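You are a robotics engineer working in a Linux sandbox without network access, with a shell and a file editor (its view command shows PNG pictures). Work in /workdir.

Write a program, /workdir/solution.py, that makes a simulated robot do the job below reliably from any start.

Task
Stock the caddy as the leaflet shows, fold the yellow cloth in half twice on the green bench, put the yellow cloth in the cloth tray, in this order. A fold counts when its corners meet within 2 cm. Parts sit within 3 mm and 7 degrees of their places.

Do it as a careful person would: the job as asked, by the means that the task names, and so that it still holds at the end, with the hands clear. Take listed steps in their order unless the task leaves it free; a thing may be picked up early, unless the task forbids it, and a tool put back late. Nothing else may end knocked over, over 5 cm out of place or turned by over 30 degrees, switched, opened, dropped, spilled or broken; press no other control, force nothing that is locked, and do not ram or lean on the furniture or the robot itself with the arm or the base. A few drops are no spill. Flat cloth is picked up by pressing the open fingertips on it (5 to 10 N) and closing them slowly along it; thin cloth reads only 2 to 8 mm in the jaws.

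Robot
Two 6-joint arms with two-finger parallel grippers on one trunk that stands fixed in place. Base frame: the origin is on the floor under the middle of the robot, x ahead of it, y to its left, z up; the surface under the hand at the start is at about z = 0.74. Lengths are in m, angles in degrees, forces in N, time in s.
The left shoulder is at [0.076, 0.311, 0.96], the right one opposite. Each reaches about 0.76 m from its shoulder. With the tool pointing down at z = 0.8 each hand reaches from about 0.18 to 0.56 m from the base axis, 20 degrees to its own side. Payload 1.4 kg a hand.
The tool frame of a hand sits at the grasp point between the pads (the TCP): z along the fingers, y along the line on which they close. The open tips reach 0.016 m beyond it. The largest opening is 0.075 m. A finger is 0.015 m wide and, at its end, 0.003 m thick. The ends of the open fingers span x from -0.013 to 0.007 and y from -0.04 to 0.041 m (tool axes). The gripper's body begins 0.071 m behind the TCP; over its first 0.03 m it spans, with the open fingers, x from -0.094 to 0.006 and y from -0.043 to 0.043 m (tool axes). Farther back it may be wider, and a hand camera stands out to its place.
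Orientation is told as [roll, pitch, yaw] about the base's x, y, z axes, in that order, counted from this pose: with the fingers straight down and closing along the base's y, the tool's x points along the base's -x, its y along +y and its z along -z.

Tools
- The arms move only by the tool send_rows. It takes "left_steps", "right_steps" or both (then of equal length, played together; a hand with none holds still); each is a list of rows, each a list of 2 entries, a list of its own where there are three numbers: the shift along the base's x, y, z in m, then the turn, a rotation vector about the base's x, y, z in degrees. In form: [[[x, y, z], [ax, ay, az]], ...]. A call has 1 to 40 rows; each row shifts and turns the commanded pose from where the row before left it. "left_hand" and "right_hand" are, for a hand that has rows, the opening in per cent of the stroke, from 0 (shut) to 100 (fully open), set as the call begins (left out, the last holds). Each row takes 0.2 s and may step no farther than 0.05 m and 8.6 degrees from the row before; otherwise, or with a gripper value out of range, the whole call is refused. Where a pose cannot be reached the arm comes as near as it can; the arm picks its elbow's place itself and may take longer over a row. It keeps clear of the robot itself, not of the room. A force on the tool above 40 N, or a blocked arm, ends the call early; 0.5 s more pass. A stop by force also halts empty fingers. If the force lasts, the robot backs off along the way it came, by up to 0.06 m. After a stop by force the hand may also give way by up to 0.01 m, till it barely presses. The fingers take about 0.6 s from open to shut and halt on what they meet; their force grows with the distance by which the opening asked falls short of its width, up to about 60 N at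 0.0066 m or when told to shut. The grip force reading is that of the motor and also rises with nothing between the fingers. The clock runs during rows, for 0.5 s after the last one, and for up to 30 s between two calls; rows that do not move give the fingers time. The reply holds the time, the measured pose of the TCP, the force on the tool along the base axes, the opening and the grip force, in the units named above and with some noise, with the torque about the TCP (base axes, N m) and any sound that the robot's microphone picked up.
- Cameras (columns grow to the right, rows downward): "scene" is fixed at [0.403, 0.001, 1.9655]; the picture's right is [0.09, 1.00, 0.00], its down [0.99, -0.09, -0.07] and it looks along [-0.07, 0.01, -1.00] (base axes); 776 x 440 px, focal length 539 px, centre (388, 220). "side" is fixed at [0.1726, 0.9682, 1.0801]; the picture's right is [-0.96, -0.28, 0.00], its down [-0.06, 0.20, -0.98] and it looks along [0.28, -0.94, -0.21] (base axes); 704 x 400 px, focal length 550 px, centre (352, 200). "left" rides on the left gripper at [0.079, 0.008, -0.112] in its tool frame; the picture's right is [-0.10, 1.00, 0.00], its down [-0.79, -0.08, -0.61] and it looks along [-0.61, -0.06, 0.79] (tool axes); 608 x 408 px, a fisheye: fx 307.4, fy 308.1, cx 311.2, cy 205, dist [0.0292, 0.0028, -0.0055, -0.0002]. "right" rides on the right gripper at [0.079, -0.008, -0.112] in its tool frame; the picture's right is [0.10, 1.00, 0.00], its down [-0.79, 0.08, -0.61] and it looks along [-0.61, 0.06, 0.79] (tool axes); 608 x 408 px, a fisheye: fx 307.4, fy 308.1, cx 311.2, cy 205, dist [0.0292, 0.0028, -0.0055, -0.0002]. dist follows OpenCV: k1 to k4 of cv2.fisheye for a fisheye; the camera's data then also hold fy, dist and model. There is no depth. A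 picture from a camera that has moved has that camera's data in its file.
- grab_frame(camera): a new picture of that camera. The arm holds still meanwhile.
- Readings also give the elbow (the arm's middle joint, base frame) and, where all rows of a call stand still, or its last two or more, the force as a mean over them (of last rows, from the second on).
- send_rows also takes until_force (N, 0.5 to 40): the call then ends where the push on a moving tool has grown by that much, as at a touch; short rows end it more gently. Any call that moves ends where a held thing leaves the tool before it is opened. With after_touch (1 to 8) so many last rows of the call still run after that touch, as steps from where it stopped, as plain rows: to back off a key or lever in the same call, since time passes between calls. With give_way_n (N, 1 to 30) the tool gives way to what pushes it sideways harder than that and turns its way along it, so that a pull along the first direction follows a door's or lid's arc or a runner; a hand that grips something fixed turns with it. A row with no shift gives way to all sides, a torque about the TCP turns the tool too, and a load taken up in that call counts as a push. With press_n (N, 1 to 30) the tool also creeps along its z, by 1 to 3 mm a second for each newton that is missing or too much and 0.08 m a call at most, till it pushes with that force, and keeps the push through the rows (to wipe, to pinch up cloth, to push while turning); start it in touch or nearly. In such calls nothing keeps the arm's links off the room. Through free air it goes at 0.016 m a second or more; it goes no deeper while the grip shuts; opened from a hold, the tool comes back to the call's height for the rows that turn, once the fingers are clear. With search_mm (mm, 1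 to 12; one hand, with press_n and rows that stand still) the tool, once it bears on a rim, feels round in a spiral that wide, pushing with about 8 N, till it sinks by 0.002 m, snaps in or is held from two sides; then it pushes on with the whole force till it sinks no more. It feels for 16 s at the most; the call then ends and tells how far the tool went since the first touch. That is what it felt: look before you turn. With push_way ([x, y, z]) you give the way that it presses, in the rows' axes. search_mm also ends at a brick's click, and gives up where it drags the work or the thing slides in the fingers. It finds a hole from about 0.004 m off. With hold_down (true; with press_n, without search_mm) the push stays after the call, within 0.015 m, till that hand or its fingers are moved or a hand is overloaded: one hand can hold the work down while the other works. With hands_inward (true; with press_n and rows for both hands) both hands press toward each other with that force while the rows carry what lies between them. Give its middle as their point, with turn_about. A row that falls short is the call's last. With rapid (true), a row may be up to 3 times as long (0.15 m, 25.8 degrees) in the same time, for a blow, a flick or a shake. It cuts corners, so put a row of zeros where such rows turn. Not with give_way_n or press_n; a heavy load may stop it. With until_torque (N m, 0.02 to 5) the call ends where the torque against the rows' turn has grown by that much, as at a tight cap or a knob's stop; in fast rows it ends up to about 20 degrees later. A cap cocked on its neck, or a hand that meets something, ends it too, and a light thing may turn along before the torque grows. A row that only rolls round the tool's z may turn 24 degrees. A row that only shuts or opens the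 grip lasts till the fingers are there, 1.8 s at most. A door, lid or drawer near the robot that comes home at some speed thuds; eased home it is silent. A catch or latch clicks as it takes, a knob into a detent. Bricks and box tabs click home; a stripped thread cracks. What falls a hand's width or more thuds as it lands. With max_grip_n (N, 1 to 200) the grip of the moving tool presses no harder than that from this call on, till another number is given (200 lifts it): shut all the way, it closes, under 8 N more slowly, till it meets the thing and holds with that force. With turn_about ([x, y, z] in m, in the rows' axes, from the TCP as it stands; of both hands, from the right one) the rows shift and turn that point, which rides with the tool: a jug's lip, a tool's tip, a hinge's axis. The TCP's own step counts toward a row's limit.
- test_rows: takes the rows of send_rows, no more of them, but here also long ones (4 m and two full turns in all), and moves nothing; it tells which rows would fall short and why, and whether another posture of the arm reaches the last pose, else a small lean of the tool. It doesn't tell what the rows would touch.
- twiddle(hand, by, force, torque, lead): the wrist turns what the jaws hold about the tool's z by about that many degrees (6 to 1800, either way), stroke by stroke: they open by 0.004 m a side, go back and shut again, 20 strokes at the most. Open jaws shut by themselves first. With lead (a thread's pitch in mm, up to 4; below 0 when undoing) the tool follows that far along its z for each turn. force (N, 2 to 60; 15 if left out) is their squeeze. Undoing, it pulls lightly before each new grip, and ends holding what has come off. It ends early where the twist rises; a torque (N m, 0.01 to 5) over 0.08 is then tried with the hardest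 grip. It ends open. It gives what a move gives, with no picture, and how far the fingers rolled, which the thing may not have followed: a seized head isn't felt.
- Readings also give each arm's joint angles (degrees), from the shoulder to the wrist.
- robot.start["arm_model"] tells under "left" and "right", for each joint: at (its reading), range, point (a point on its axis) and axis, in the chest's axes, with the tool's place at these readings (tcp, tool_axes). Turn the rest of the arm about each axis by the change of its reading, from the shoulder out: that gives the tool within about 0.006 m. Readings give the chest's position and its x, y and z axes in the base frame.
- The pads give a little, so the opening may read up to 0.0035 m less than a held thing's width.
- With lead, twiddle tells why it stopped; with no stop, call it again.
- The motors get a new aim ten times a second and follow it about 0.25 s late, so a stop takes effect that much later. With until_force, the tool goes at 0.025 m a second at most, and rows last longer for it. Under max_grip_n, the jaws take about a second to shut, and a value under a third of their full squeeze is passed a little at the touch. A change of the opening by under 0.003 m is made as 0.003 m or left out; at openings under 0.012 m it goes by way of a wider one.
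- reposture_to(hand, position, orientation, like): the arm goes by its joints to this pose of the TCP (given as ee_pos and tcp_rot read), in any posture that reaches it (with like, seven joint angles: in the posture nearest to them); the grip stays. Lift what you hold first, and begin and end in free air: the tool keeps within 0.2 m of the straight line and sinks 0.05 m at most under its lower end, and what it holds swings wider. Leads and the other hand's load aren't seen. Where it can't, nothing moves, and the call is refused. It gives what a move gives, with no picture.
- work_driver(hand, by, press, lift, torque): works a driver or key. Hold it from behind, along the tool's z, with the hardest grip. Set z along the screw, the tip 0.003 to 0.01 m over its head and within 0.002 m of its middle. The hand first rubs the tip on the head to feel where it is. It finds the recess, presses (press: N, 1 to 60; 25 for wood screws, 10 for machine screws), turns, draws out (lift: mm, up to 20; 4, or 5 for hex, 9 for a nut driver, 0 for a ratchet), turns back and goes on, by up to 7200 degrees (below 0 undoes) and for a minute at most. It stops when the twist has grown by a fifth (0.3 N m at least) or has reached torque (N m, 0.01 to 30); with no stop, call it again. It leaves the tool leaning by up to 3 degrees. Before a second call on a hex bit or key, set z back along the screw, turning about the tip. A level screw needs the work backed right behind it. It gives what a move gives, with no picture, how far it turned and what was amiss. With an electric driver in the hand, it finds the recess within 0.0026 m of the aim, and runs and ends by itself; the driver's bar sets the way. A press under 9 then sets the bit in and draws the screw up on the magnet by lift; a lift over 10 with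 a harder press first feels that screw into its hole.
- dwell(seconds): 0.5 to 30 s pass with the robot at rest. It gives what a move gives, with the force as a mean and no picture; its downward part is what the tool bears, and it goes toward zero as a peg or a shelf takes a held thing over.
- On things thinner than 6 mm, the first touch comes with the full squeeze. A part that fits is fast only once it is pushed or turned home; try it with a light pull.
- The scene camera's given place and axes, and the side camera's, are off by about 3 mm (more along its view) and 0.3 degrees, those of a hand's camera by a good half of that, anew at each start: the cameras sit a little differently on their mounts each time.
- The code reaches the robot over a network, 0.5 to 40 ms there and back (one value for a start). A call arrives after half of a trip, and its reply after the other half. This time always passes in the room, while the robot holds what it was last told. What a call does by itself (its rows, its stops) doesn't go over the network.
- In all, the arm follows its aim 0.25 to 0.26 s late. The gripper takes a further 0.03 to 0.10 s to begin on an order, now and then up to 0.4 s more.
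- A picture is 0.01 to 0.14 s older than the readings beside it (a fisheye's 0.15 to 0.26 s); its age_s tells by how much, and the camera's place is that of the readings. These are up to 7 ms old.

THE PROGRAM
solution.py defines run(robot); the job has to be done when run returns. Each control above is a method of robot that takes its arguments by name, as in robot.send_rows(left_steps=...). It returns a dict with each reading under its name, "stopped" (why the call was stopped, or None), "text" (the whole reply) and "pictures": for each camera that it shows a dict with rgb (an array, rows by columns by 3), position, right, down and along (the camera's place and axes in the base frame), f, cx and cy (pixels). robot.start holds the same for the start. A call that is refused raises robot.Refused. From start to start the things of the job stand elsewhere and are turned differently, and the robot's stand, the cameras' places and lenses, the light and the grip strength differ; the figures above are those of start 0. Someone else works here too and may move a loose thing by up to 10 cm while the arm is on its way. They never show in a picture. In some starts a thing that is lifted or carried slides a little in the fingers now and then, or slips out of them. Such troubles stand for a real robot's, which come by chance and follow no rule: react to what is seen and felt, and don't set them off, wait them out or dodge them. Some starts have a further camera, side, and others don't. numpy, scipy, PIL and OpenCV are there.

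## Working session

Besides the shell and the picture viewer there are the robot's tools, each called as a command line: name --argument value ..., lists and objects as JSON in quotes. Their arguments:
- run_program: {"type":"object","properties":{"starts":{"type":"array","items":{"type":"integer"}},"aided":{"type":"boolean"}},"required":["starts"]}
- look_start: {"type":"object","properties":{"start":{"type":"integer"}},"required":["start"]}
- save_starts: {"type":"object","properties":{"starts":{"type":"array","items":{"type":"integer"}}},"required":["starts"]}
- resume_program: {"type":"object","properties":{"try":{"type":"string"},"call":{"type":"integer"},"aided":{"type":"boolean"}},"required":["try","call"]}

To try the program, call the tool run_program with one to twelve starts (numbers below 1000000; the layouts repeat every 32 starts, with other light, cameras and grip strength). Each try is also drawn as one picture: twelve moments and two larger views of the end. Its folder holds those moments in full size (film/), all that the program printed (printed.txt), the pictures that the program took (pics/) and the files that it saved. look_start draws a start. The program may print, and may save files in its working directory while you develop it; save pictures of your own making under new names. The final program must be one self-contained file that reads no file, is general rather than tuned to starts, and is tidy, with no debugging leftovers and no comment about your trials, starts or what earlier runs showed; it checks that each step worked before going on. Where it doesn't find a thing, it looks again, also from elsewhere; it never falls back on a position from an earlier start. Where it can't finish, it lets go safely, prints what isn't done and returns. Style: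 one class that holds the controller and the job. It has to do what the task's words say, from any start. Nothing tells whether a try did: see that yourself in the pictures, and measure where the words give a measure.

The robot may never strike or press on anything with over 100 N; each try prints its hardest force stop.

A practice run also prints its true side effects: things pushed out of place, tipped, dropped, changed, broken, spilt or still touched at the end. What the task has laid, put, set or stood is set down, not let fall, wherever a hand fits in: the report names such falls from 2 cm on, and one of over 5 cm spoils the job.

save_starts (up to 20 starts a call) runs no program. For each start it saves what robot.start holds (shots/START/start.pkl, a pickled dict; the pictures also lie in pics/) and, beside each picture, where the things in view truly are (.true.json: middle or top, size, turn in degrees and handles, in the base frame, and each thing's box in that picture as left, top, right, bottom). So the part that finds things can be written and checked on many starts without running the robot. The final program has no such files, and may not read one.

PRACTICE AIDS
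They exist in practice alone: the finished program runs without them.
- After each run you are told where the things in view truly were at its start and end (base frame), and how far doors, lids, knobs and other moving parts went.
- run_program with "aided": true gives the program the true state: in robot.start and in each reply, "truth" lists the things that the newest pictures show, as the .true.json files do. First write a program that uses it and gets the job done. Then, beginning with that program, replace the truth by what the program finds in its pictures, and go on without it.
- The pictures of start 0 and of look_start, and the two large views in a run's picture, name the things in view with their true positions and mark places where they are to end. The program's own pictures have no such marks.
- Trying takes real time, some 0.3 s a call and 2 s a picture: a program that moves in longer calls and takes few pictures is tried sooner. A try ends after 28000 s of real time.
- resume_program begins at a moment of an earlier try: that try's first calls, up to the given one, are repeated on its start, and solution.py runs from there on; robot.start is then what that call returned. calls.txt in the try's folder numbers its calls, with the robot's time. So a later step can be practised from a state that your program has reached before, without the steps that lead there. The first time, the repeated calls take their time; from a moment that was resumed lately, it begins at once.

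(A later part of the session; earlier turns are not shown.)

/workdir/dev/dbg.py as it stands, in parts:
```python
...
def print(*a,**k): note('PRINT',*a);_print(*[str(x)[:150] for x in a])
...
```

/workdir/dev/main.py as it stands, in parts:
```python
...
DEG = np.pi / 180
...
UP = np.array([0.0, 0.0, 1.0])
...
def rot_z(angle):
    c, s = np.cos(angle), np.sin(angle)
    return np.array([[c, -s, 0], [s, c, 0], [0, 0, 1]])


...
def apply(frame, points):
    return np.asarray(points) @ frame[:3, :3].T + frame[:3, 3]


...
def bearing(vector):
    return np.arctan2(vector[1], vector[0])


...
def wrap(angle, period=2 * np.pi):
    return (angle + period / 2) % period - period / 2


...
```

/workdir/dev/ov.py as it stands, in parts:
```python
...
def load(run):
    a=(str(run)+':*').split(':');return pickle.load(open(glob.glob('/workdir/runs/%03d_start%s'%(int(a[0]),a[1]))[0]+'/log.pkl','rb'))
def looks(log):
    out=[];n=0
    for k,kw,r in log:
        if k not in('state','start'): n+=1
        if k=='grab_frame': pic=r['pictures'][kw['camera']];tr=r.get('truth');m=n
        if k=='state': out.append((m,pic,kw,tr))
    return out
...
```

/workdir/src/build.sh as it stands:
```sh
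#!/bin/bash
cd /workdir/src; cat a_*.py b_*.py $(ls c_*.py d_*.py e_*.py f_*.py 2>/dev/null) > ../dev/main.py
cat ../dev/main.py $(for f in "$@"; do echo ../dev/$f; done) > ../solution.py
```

View /workdir/v/a.png

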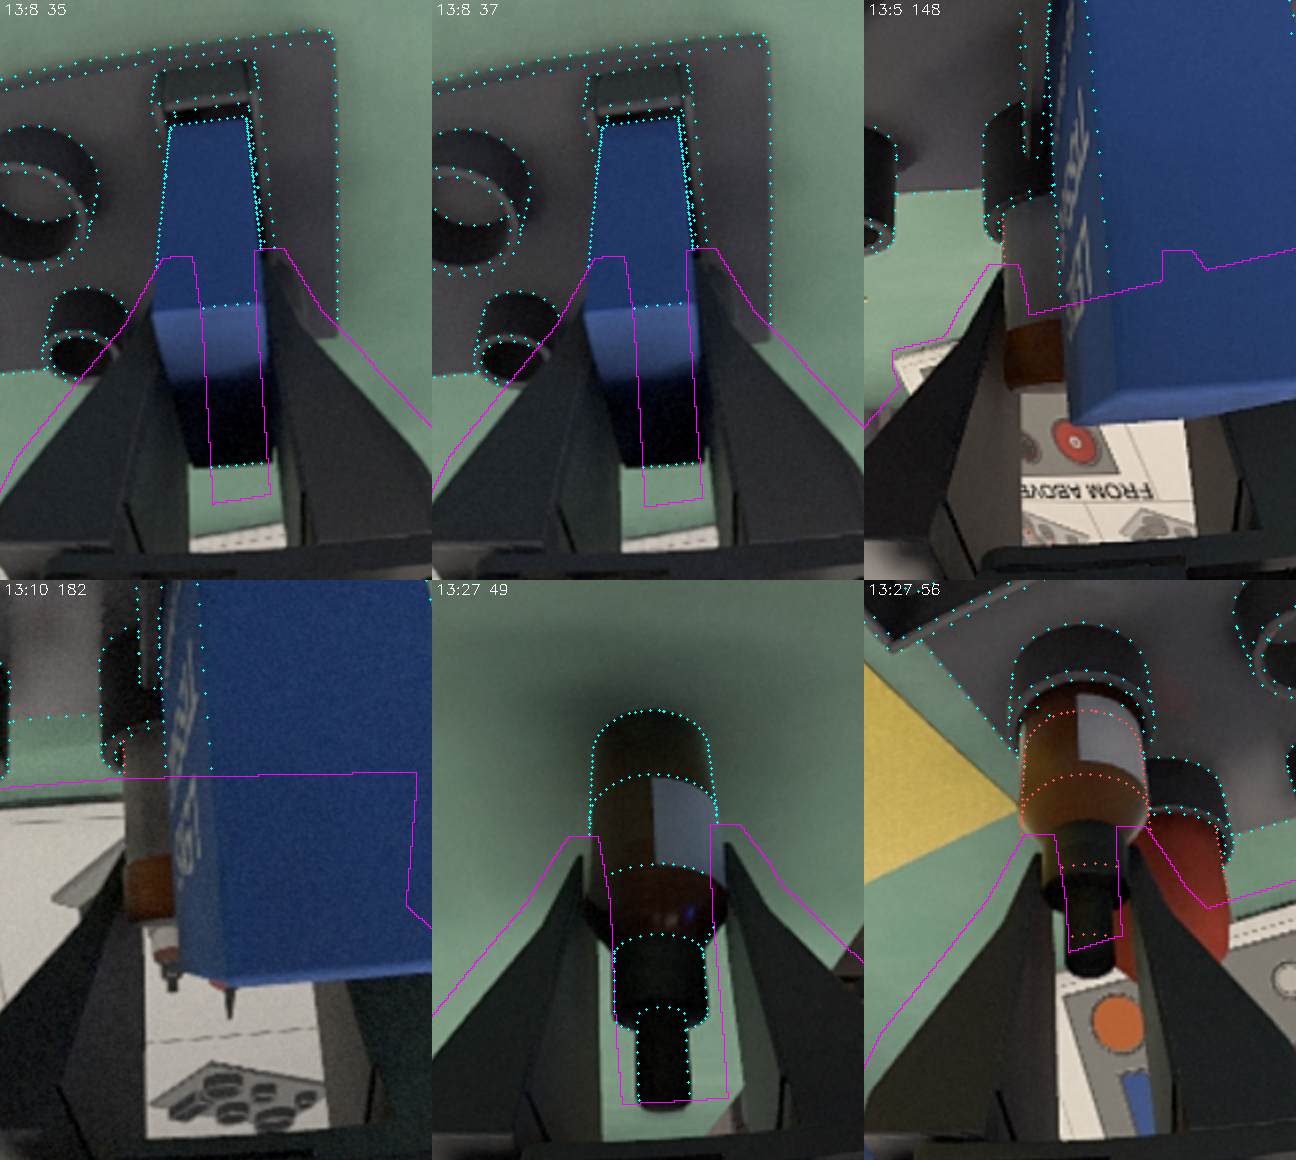

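```bash
cd /workdir/dev; cat > yawchk.py <<'E'
from ov import *
np.set_printoptions(precision=1,suppress=True,linewidth=220)
for run in sys.argv[1:]:
    print(run);k=0
    for m,p,st,tr in looks(load(run)):
        T={t['name']:t for t in tr or []};F=st['frames']
        if st['parents'].get('tissue pack')=='left' and 'caddy' in T and 'blue tissue pack' in T:
            k+=1
            if k>9 and k%12: continue
            a,c=T['blue tissue pack'],T['caddy'];rel=inv(F['caddy'])@F['tissue pack'];h=inv(F['left'])@F['tissue pack']
            tp=rot_z(-c['yaw']*DEG)@(np.array(a['centre'])-c['centre'])+[0,0,.01675]
            print(m,'yaw est %.1f true %.1f'%(wrap(bearing(rel[:,0]),np.pi)/DEG,wrap((a['yaw']-c['yaw'])*DEG,np.pi)/DEG),'pos est-true',(apply(rel,.035*UP)-tp)*1000,'closing axis in item',h[1,:3]/DEG,'mid y %.1f'%(1000*apply(h,.054*UP)[1]))
print(a,c)
E
python yawchk.py 13:8 13:31 13:1 13:24
```

```text
13:8
17 yaw est -73.1 true -74.0 pos est-true [1.  1.3 0.4] closing axis in item [57.3 -1.3  0.4] mid y -1.0
19 yaw est -73.3 true -74.0 pos est-true [1.1 1.1 0.1] closing axis in item [57.3 -1.2  0.4] mid y -1.0
21 yaw est 0.1 true -1.0 pos est-true [1.  0.8 1.6] closing axis in item [57.3 -1.2  0.3] mid y -0.8
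23 yaw est -0.0 true -1.0 pos est-true [0.8 1.6 0.5] closing axis in item [57.3 -1.3  0.3] mid y -0.7
25 yaw est 0.1 true -1.0 pos est-true [1.2 1.6 0.7] closing axis in item [57.3 -1.4  0.3] mid y -0.5
27 yaw est 0.4 true -1.0 pos est-true [1.2 1.5 1.3] closing axis in item [57.3 -1.5  0.3] mid y -0.5
29 yaw est -0.1 true -2.0 pos est-true [1.6 2.1 2. ] closing axis in item [57.3 -1.5  0.3] mid y -0.5
31 yaw est 0.1 true -2.0 pos est-true [1.6 1.4 1.1] closing axis in item [57.3 -1.6  0.3] mid y -0.4
33 yaw est 0.0 true -2.0 pos est-true [0.6 2.  1.5] closing axis in item [57.3 -1.6  0.3] mid y -0.4
39 yaw est 0.3 true -1.0 pos est-true [0.7 1.6 1.2] closing axis in item [57.3 -1.6  0.3] mid y -0.4
63 yaw est -0.1 true -2.0 pos est-true [1.  1.9 2.2] closing axis in item [57.3 -1.7  0.4] mid y -0.3
88 yaw est 0.1 true -2.0 pos est-true [0.9 2.  1.7] closing axis in item [57.3 -1.8  0.4] mid y -0.2
112 yaw est 0.1 true -2.0 pos est-true [1.4 2.4 1.4] closing axis in item [57.3 -1.5  0.3] mid y -0.4
137 yaw est 0.1 true -2.0 pos est-true [1.  1.4 1.1] closing axis in item [57.3 -1.6  0.3] mid y -0.3
161 yaw est -0.0 true -2.0 pos est-true [1.  2.  1.1] closing axis in item [57.3 -1.7  0.4] mid y -0.3
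186 yaw est -0.0 true -2.0 pos est-true [1.6 0.5 1. ] closing axis in item [57.3 -1.7  0.4] mid y -0.3
210 yaw est 0.1 true -2.0 pos est-true [2.  1.  1.3] closing axis in item [57.3 -1.8  0.5] mid y -0.2
235 yaw est 0.0 true -2.0 pos est-true [1.4 1.  3.2] closing axis in item [57.3 -1.8  0.6] mid y -0.2
259 yaw est -0.1 true -2.0 pos est-true [1.5 0.7 1.3] closing axis in item [57.3 -1.7  0.5] mid y -0.2
284 yaw est 0.3 true -1.0 pos est-true [0.9 1.3 1.1] closing axis in item [57.3 -1.4  0.3] mid y -0.4
308 yaw est 0.3 true -2.0 pos est-true [1.7 1.5 1.6] closing axis in item [57.3 -1.6  0.5] mid y -0.4
333 yaw est 0.0 true -2.0 pos est-true [1.7 1.1 1.3] closing axis in item [57.3 -1.5  0.3] mid y -0.5
357 yaw est 0.0 true -2.0 pos est-true [1.7 1.  1.5] closing axis in item [57.3 -1.5  0.3] mid y -0.5
13:31
45 yaw est 72.9 true 72.0 pos est-true [0.  3.2 1. ] closing axis in item [-57.3   1.    0.2] mid y 1.2
47 yaw est 73.9 true 72.0 pos est-true [-0.2  2.4  1.3] closing axis in item [-57.3   2.    0.1] mid y 1.5
49 yaw est 0.4 true -2.0 pos est-true [ 1.1 -1.1 -0.3] closing axis in item [-57.3   2.3   0.1] mid y 2.0
51 yaw est 0.2 true -2.0 pos est-true [ 2.7  0.2 -0.3] closing axis in item [-57.2   2.6   0.1] mid y 2.3
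53 yaw est 0.2 true -2.0 pos est-true [ 2.3  0.4 -0.2] closing axis in item [-57.2   2.6   0.1] mid y 2.3
55 yaw est 0.0 true -3.0 pos est-true [2.  0.3 0.5] closing axis in item [-57.2   2.7   0.1] mid y 2.4
57 yaw est 0.0 true -3.0 pos est-true [2.6 1.3 0.7] closing axis in item [-57.2   2.8   0.1] mid y 2.4
59 yaw est 0.0 true -3.0 pos est-true [2.3 1.1 0.7] closing axis in item [-57.2   2.9   0.1] mid y 2.5
61 yaw est -0.0 true -3.0 pos est-true [2.6 0.2 0.9] closing axis in item [-57.2   2.9   0.1] mid y 2.5
67 yaw est -0.0 true -3.0 pos est-true [2.7 0.8 1.1] closing axis in item [-57.2   3.1   0.2] mid y 2.7
91 yaw est 0.0 true -3.0 pos est-true [2.4 1.3 1.1] closing axis in item [-57.2   3.2   0.4] mid y 2.8
116 yaw est -0.0 true -3.0 pos est-true [2.8 1.3 1. ] closing axis in item [-57.2   3.1   0.3] mid y 2.7
140 yaw est 0.0 true -4.0 pos est-true [3.1 2.  1.2] closing axis in item [-57.2   3.6   0.2] mid y 3.1
165 yaw est 0.0 true -3.0 pos est-true [2.6 2.2 1.7] closing axis in item [-57.2   3.2   0.5] mid y 2.9
189 yaw est -0.1 true -3.0 pos est-true [3.3 1.9 2. ] closing axis in item [-57.2   3.2   0.6] mid y 2.9
214 yaw est 0.0 true -3.0 pos est-true [2.6 2.  1.6] closing axis in item [-57.2   3.1   0.5] mid y 2.9
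238 yaw est 0.1 true -3.0 pos est-true [2.9 0.8 1.4] closing axis in item [-57.2   3.2   0.5] mid y 2.9
263 yaw est 0.1 true -3.0 pos est-true [2.6 1.3 1.3] closing axis in item [-57.2   3.    0.3] mid y 2.8
287 yaw est -0.1 true -3.0 pos est-true [3.  1.7 1.4] closing axis in item [-57.2   3.    0.4] mid y 2.8
312 yaw est -0.0 true -3.0 pos est-true [3.1 1.2 1.1] closing axis in item [-57.2   3.    0.4] mid y 2.8
336 yaw est 0.2 true -3.0 pos est-true [2.9 0.6 1.1] closing axis in item [-57.2   3.1   0.6] mid y 2.9
361 yaw est -0.1 true -3.0 pos est-true [2.7 1.5 1. ] closing axis in item [-57.2   3.2   0.6] mid y 2.9
385 yaw est -0.1 true -3.0 pos est-true [2.4 1.4 1.5] closing axis in item [-57.2   3.    0.5] mid y 2.8
13:1
61 yaw est -33.7 true -35.0 pos est-true [ 0.3  1.9 -0.1] closing axis in item [57.3 -1.   0.5] mid y 0.9
63 yaw est -33.7 true -34.0 pos est-true [0.4 1.7 0. ] closing axis in item [57.3 -1.   0.5] mid y 0.8
65 yaw est 0.6 true -1.0 pos est-true [ 0.7 -0.6  0.7] closing axis in item [57.3 -1.1  0.4] mid y 1.0
67 yaw est 0.3 true -1.0 pos est-true [ 0.7 -0.5 -0.3] closing axis in item [57.3 -1.1  0.3] mid y 1.0
69 yaw est 0.4 true -1.0 pos est-true [ 1.   1.1 -0.3] closing axis in item [57.3 -1.2  0.3] mid y 1.3
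71 yaw est 0.1 true -1.0 pos est-true [0.8 1.  0.6] closing axis in item [57.3 -1.2  0.2] mid y 1.2
13:24
69 yaw est 87.3 true 88.0 pos est-true [ 1.5 -4.  -0.6] closing axis in item [-0.2 57.3 -0.1] mid y -1.8
71 yaw est 87.4 true 88.0 pos est-true [ 1.2 -4.  -0.6] closing axis in item [-0.  57.3 -0.2] mid y -1.9
73 yaw est 0.3 true 0.0 pos est-true [-1.4 -0.1 -0.6] closing axis in item [ 0.  57.3 -0. ] mid y -0.2
75 yaw est 0.1 true 0.0 pos est-true [-0.7 -0.8 -0.8] closing axis in item [-0.  57.3 -0.1] mid y -0.1
77 yaw est -0.2 true 0.0 pos est-true [-0.7  0.1  1. ] closing axis in item [-0.2 57.3  0. ] mid y -0.0
79 yaw est 0.1 true 1.0 pos est-true [-0.2 -0.7  0.3] closing axis in item [-0.2 57.3 -0. ] mid y -0.2
{'name': 'blue tissue pack', 'centre': [0.509, 0.342, 0.786], 'size': [0.02, 0.052, 0.07], 'yaw': 100.0, 'tilt': 2, 'foot_top_z': [0.751, 0.822]} {'name': 'caddy', 'centre': [0.549, 0.287, 0.757], 'size': [0.196, 0.128, 0.034], 'yaw': 99.0, 'tilt': 0, 'foot_top_z': [0.74, 0.774]}
```

```bash
cd /workdir; ls; ls src dev runs | head -100; wc -l src/*.py; cat build.sh
```

```text
dev
pics
runs
shots
solution.py
src
start0
v
dev:
V0.pkl
V1.pkl
akin.py
an7.pkl
an7.py
an7b.py
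armfit.py
armfit2.py
ba.py
col.py
dbg.py
e1.py
e2.py
e3.py
expbase.py
geo.py
kin.py
main.py
models0.py
mont.py
ov.py
ovm.py
show.py
t1.py
t_det.py
t_far.py
t_map.py
t_plan.py
tones.pkl
tones.py
tones2.py
tones3.py
vis0.py
x1.py
x2.py
yawchk.py

runs:
003_start0
004_start0
005_start0
006_start0
007_start0
008_start0
009_start0
010_start0
011_start0
012_start0
012_start10
012_start17
012_start2
013_start1
013_start10
013_start17
013_start19
013_start2
013_start23
013_start24
013_start27
013_start28
013_start31
013_start5
013_start8

src:
a_geometry.py
b_vision.py
build.sh
c_core.py
d_caddy.py
  378 src/a_geometry.py
  281 src/b_vision.py
  335 src/c_core.py
  294 src/d_caddy.py
 1288 totalcat: build.sh: No such file or directory
```

```bash
cd /workdir; cat src/a_geometry.py
```

```text
"""Stock the caddy, fold the yellow cloth in half twice and lay it in the cloth tray.

The things are found by their colours and located by fitting their edges in the pictures.
One Kalman filter holds their places together with the errors of the arms and cameras, so
every picture also calibrates the arm that took it. Lengths are in m and angles in radians,
except in the tables of shapes, which are in mm.
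"""
import itertools
from types import SimpleNamespace as Bag

import cv2
import numpy as np
from numpy.linalg import inv, norm
from scipy.spatial import cKDTree
from scipy.spatial.transform import Rotation

MM = 0.001
DEG = np.pi / 180
TABLE = 0.74
CELL = 4 * MM
UP = np.array([0.0, 0.0, 1.0])
HANDS = ("left", "right")


# ---------------------------------------------------------------- poses

def rot_x(angle):
    c, s = np.cos(angle), np.sin(angle)
    return np.array([[1, 0, 0], [0, c, -s], [0, s, c]])


def rot_y(angle):
    c, s = np.cos(angle), np.sin(angle)
    return np.array([[c, 0, s], [0, 1, 0], [-s, 0, c]])


def rot_z(angle):
    c, s = np.cos(angle), np.sin(angle)
    return np.array([[c, -s, 0], [s, c, 0], [0, 0, 1]])


def turn(vector):
    return cv2.Rodrigues(np.asarray(vector, float))[0]


def turn_vector(matrix):
    return Rotation.from_matrix(matrix).as_rotvec()


def pose(position=(0, 0, 0), rotation=np.eye(3)):
    frame = np.eye(4)
    frame[:3, :3], frame[:3, 3] = rotation, position
    return frame


def apply(frame, points):
    return np.asarray(points) @ frame[:3, :3].T + frame[:3, 3]


def shifted(frame, shift):
    return pose(shift) @ frame


def nudge(twist):
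    return pose(twist[:3], turn(twist[3:]))


def difference(start, end):
    """The twist, in the axes of start, that nudges start onto end."""
    step = inv(start) @ end
    return np.r_[step[:3, 3], turn_vector(step[:3, :3])]


def blend(start, end, share):
    return start @ nudge(share * difference(start, end))


def unit(vector):
    return vector / np.maximum(norm(vector, axis=-1, keepdims=True), 1e-9)


def bearing(vector):
    return np.arctan2(vector[1], vector[0])


def heading_vector(angle):
    return np.array([np.cos(angle), np.sin(angle), 0.0])


def wrap(angle, period=2 * np.pi):
    return (angle + period / 2) % period - period / 2


def lattice(*axes):
    return np.stack(np.meshgrid(*axes, indexing="ij"), -1).reshape(-1, len(axes))


# ---------------------------------------------------------------- the arms

SHOULDER = {"left": np.array([0.06, 0.3, 0.96]), "right": np.array([0.06, -0.3, 0.96])}
SHOULDER_LINK, UPPER_ARM, FOREARM, WRIST_LINK = 0.02, 0.264, (0.245, 0.06), 0.0739
WRIST_TO_TCP = np.array([0.044, 0.0, 0.1663])
FINGERS_DOWN = np.diag([-1.0, 1.0, -1.0])
JOINT_LOW = np.array([-140, -80, -66, -84, -84, -114]) * DEG
JOINT_HIGH = np.array([140, 114, 82, 84, 84, 114]) * DEG
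JOINT_LAG = np.array([0.25, 0.65, 0.45, 0.45, 0.35, 0.3]) * DEG
JOINT_STIFFNESS = np.array([80.0, 80.0, 80.0, 10.0, 10.0, 10.0])
STROKE = 0.075
FINGER_TIP = 0.016


def chain(hand, q):
    """The tool's pose, and each joint's axis and a point on it."""
    base = rot_z(q[0])
    pitch = base @ rot_y(q[1] + q[2] + q[3])
    shoulder = SHOULDER[hand] + SHOULDER_LINK * base[:, 0]
    elbow = shoulder + UPPER_ARM * (base @ rot_y(q[1]))[:, 2]
    knuckle = elbow + base @ rot_y(q[1] + q[2]) @ (FOREARM[0], 0, FOREARM[1])
    wrist = knuckle + WRIST_LINK * pitch[:, 0]
    rotation = pitch @ rot_z(q[4]) @ rot_x(q[5]) @ rot_y(np.pi / 2)
    axes = [UP, base[:, 1], base[:, 1], base[:, 1], pitch[:, 2], rotation[:, 2]]
    points = [SHOULDER[hand], shoulder, elbow, knuckle, wrist, wrist]
    return pose(wrist + rotation @ WRIST_TO_TCP, rotation), np.array(axes), np.array(points)


def forward(hand, q):
    return chain(hand, q)[0]


def levers(hand, q, point):
    """How a point that rides with the tool moves with each joint, one row a joint."""
    tool, axes, points = chain(hand, q)
    return np.cross(axes, apply(tool, point) - points)


def inverse(hand, tool):
    """The joint angles for a pose; out of reach, those of a pose near it with a joint at its limit."""
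    wrist = apply(tool, -WRIST_TO_TCP) - SHOULDER[hand]
    azimuth = bearing(wrist)
    r = rot_z(-azimuth) @ tool[:3, :3] @ rot_y(-np.pi / 2)
    pitch = np.arctan2(-r[2, 0], r[0, 0])
    out = norm(wrist[:2]) - SHOULDER_LINK - WRIST_LINK * np.cos(pitch)
    up = wrist[2] + WRIST_LINK * np.sin(pitch)
    fore, crook = np.hypot(*FOREARM), np.arctan2(*FOREARM)
    bend = np.arccos(np.clip((out ** 2 + up ** 2 - UPPER_ARM ** 2 - fore ** 2) / (2 * UPPER_ARM * fore), -1, 1))
    elbow = np.clip(bend - crook, JOINT_LOW[2], JOINT_HIGH[2])
    shoulder = np.arctan2(out, up) - np.arctan2(fore * np.sin(elbow + crook), UPPER_ARM + fore * np.cos(elbow + crook))
    return np.clip([azimuth, shoulder, elbow, wrap(pitch - shoulder - elbow), np.arcsin(np.clip(r[1, 0], -1, 1)),
                    np.arctan2(-r[1, 2], r[1, 1])], JOINT_LOW, JOINT_HIGH)


def joint_margin(q):
    return min((q - JOINT_LOW).min(), (JOINT_HIGH - q).min())


def leaning(heading, tilt):
    """The tool's axes with the fingers leaning from straight down toward a heading."""
    return rot_z(heading) @ rot_y(-tilt) @ FINGERS_DOWN


def read_tool(reply, hand):
    angles = Rotation.from_euler("xyz", reply[hand + "_tcp_rot"], degrees=True)
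    return pose(reply[hand + "_ee_pos"], angles.as_matrix() @ FINGERS_DOWN)


def row_between(start, end):
    return np.array([end[:3, 3] - start[:3, 3], turn_vector(end[:3, :3] @ start[:3, :3].T) / DEG])


def straight(hand, start, end, count=None):
    """Joint angles along the straight way between two poses."""
    count = count or int(norm(end[:3, 3] - start[:3, 3]) / 0.03) + 1
    return [inverse(hand, blend(start, end, k / count)) for k in range(1, count + 1)]


# The gripper in its tool frame, in mm: a finger as (z, back edge, thickness), the rest as boxes.
FINGER = np.array([[-66, -97, 25], [-55, -97, 25], [-45, -78, 23], [-30, -52, 17], [-10, -35, 9], [16, -13, 3]])
FINGER_FRONT = 7
HAND_BOXES = np.array([[[-97, -50, -108], [7, 50, -64]],
                       [[-80, -36, -215], [-8, 36, -108]],
                       [[7, -19, -135], [91, 19, -100]]])
HAND_CAMERA = np.array([0.079, 0.0, -0.112])


def hand_distance(points, opening):
    """Distance from the gripper of points given in its tool frame."""
    points = points / MM
    x, y, z = points[..., 0], abs(points[..., 1]) - opening / MM / 2, points[..., 2]
    back, thickness = (np.interp(z, FINGER[:, 0], FINGER[:, k]) for k in (1, 2))
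    gaps = [np.stack([np.maximum(0.75 * (back - x), x - FINGER_FRONT), np.maximum(-y, y - thickness),
                      np.maximum(FINGER[0, 0] - z, z - FINGER[-1, 0])], -1)]
    gaps += [np.maximum(low - points, points - high) for low, high in HAND_BOXES]
    gaps = np.array(gaps)
    return (norm(np.maximum(gaps, 0), axis=-1) + np.minimum(gaps.max(-1), 0)).min(0) * MM


def body_margin(hand, tool):
    """How far the hand's camera and fingers stay outside the zone round the robot's own body."""
    margins = []
    for point, keep_off in ((apply(tool, HAND_CAMERA), 0.0), (tool[:3, 3], -0.02)):
        margins += [max(point[0] - 0.195, point[2] - 0.935) - keep_off,
                    norm(point[:2] - SHOULDER[hand][:2]) - 0.115, norm(point[:2]) - 0.17]
    return min(margins)


def hand_hulls(opening):
    """Corners of convex pieces that together cover the gripper, in its tool frame."""
    hulls = [lattice(*box.T) for box in HAND_BOXES]
    for side, k in itertools.product((-1, 1), range(len(FINGER) - 1)):
        hulls.append(np.array([[x, side * (opening / MM / 2 + y), z] for z, back, thickness in FINGER[k:k + 2]
                               for x in (back, FINGER_FRONT) for y in (0, thickness)]))
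    return [hull * MM for hull in hulls]


HAND_CORNERS = np.concatenate(hand_hulls(0.05))


def arm_hulls(hand, q, opening):
    """Corners of convex pieces that together cover an arm, in the base frame."""
    tool, _, joints = chain(hand, q)
    cube = lattice(*[(-0.04, 0.04)] * 3) @ rot_z(q[0]).T
    return ([apply(tool, hull) for hull in hand_hulls(opening)]
            + [np.r_[start + cube, end + cube] for start, end in zip(joints[1:4], joints[2:5])])


# ---------------------------------------------------------------- the things

def solid(profile, at=(0, 0), half=None, bore=None, marks=None):
    """An upright solid from its (radius, height) profile: round, or a box grown by the radius.

    marks lists the profile's corners that show as lines even where they are not on the outline.
    """
    return Bag(profile=np.array(profile) * MM, at=np.array(at) * MM, marks=marks,
               half=None if half is None else np.array(half) * MM, bore=None if bore is None else bore * MM)


def distance(shape, points):
    """Roughly the signed distance of points from a shape, which is a list of solids."""
    nearest = np.full(points.shape[:-1], np.inf)
    for part in shape:
        x, y, z = points[..., 0] - part.at[0], points[..., 1] - part.at[1], points[..., 2]
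        r = np.hypot(x, y) if part.half is None else np.maximum(abs(x) - part.half[0], abs(y) - part.half[1])
        side = r - np.interp(z, part.profile[:, 1], part.profile[:, 0])
        if part.bore is not None:
            side = np.maximum(side, part.bore - r)
        ends = np.maximum(part.profile[0, 1] - z, z - part.profile[-1, 1])
        nearest = np.minimum(nearest, np.maximum(side, ends))
    return nearest


def midpoints(start, end, step):
    count = max(1, round(norm(end - start) / step))
    return start + (np.arange(count)[:, None] + 0.5) / count * (end - start)


def loop(part, radius, height, step):
    """Points round a solid at one height, and the level directions that point out of it."""
    if part.half is None:
        count = max(4, round(2 * np.pi * radius / step))
        angles = 2 * np.pi * np.arange(count) / count
        out = np.c_[np.cos(angles), np.sin(angles)]
        points = radius * out
    else:
        corners = np.array([[1, 1], [-1, 1], [-1, -1], [1, -1]]) * (part.half + radius)
        sides = [midpoints(corners[k - 1], corners[k], step) for k in range(4)]
        out = np.repeat([[1, 0], [0, 1], [-1, 0], [0, -1]], [len(side) for side in sides], 0)
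        points = np.concatenate(sides)
    return np.c_[points + part.at, np.full(len(points), height)], np.c_[out, np.zeros(len(out))]


def skin(shape, step):
    """Evenly spread points on a shape's outside, and their normals."""
    points, normals = [], []
    for part in shape:
        inner = part.bore if part.bore is not None else 0.0 if part.half is None else -part.half.min()
        outline = np.r_[part.profile, [[inner, part.profile[-1, 1]]]]
        for start, end in zip(outline, outline[1:]):
            outward, upward = unit(end - start)[::-1] * (1, -1)
            for radius, height in midpoints(start, end, step):
                ring, out = loop(part, radius, height, step)
                points.append(ring)
                normals.append(outward * out + upward * UP)
    points, normals = np.concatenate(points), np.concatenate(normals)
    bare = distance(shape, points + 0.5 * MM * normals) > 0
    return points[bare], normals[bare]


def edges(shape, eye, step):
    """Points on the creases, marks and outlines of a shape as seen from eye, and their directions."""
    points, directions = [], []

    def add_line(start, end):
        points.append(midpoints(start, end, step))
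        directions.append(np.tile(unit(end - start), (len(points[-1]), 1)))

    for part in shape:
        low, high = part.profile[0, 1], part.profile[-1, 1]
        toward = eye[:2] - part.at
        slopes = np.diff(np.r_[[[0, low]], part.profile, [[0, high]]], axis=0)
        bores = [] if part.bore is None else [(part.bore, low), (part.bore, high)]
        for k, (radius, height) in enumerate([*part.profile, *bores]):
            ring, out = loop(part, radius, height, step)
            if part.marks is not None and k not in part.marks:
                before, after = (rise * (out[:, :2] @ toward - radius) - run * (eye[2] - height)
                                 for run, rise in slopes[k:k + 2])
                ring, out = ring[before * after < 0], out[before * after < 0]
            points.append(ring)
            directions.append(np.cross(UP, out))
        for (r0, z0), (r1, z1) in zip(part.profile, part.profile[1:]):
            if part.half is not None:
                for sign in lattice((-1, 1), (-1, 1)):
                    add_line(np.r_[part.at + sign * (part.half + r0), z0], np.r_[part.at + sign * (part.half + r1), z1])
            elif z1 - z0 > MM:
                cosine = (r0 + (r1 - r0) * (eye[2] - z0) / (z1 - z0)) / max(norm(toward), 1e-9)
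                for side in (-1, 1) if abs(cosine) < 1 else ():
                    out = heading_vector(bearing(toward) + side * np.arccos(cosine))
                    add_line(np.r_[part.at, z0] + r0 * out, np.r_[part.at, z1] + r1 * out)
    return np.concatenate(points), np.concatenate(directions)


def hidden(points, eye, bodies):
    """Which points lie behind any of the bodies, each a (kind, pose), as seen from eye."""
    rays = unit(eye - points)
    steps = np.r_[np.arange(1.2, 40, 1.2), np.arange(40, 200, 3)] * MM
    covered = np.zeros(len(points), bool)
    for kind, frame in bodies:
        offset = apply(frame, kind.middle) - points
        passing = norm(offset - rays * np.maximum((offset * rays).sum(1, keepdims=True), 0), axis=1)
        near = np.flatnonzero((passing < kind.reach) & ~covered)
        probes = apply(inv(frame), points[near, None] + steps[:, None] * rays[near, None])
        covered[near] = (distance(kind.shape, probes.astype(np.float32)) < -0.25 * MM).any(1)
    return covered


def kind_of(shape, paint, step=5 * MM, squeeze=25, **more):
    """A kind of thing. paint lists (colour, lowest, highest) bands of its surface, the telling one first."""
    points, normals = skin(shape, step)
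    low, high = points.min(0), points.max(0)
    bands = [(colour, (points[:, 2] >= start * MM) & (points[:, 2] <= end * MM)) for colour, start, end in paint]
    return Bag(shape=shape, points=points, normals=normals, bands=bands, middle=(low + high) / 2,
               reach=norm(high - low) / 2 + step, height=high[2], round=shape[0].half is None,
               half=np.maximum(high, -low)[:2], squeeze=squeeze, **more)


FLOOR, RIM, WALL = 10.5, 33.5, 3
ITEMS = {
    "tissue pack": kind_of(
        [solid([(0, 0), (0, 70)], half=(9.9, 25.9))],
        [("blue", 0, 71)], socket=(60, 30), holds=(54, 60, 66)),
    "dropper bottle": kind_of(
        [solid([(14.2, 0), (15.8, 2), (15.8, 25), (15.8, 50.5), (8.3, 63.5)], marks=(2, 3)),
         solid([(9.6, 63.5), (9.6, 77.5)], marks=(0,)), solid([(4.9, 77.5), (4.9, 95)], marks=())],
        [("brown", 51, 63), ("murky", 0, 24), ("label", 26, 49), ("black", 64, 96)], socket=(0, 30), holds=(47, 52)),
    "air blower": kind_of(
        [solid([(18.5, 0), (21.3, 2.7), (21.3, 50.7), (18.7, 62.8), (7.8, 74.6)], marks=()),
         solid([(5.4, 74.6), (1.7, 115)], marks=(0,))],
        [("red", 0, 73)], squeeze=10, socket=(-66, 30), holds=(49, 54)),
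    "finger cot jar": kind_of(
        [solid([(18.8, 0), (18.8, 49)], marks=()), solid([(19.8, 49), (19.8, 60)])],
        [("orange", 50, 61), ("label", 0, 48)], socket=(60, -34.3), holds=(50, 56)),
    "swab tube": kind_of(
        [solid([(10.8, 0), (10.8, 63)], marks=()), solid([(11.8, 63), (11.8, 78)])],
        [("green", 64, 79), ("label", 38, 60)], step=4 * MM, socket=(0, -34.3), holds=(67, 73)),
    "inspection torch": kind_of(
        [solid([(8.7, 0), (8.7, 53.6)], marks=()), solid([(10.5, 53.6), (10.5, 70)])],
        [("purple", 0, 52), ("white", 69.5, 71)], step=4 * MM, socket=(-66, -34.3), holds=(58, 65)),
}
LEAFLET_STEPS = (("tissue pack", "dropper bottle", "air blower"), ("finger cot jar", "swab tube", "inspection torch"))
BORES = {"dropper bottle": 17.3, "air blower": 22.7, "finger cot jar": 20.2, "swab tube": 12.2, "inspection torch": 10.1}
CADDY = kind_of(
    [solid([(0, 0), (0, FLOOR)], half=(97.8, 63.6)),
     solid([(WALL, FLOOR), (WALL, RIM)], ITEMS["tissue pack"].socket, half=(11.2, 27.2), bore=0),
     *(solid([(bore + WALL, FLOOR), (bore + WALL, RIM)], ITEMS[name].socket, bore=bore) for name, bore in BORES.items())],
    [("grey", 0, 40)], step=9 * MM)
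TRAY = kind_of(
    [solid([(0, 0), (0, 4)], half=(104, 104), marks=()), solid([(5, 0), (5, 22)], half=(104, 104), bore=0)],
    [("white", 0, 30)], step=16 * MM)
KINDS = {"caddy": CADDY, "tray": TRAY, **ITEMS}
```

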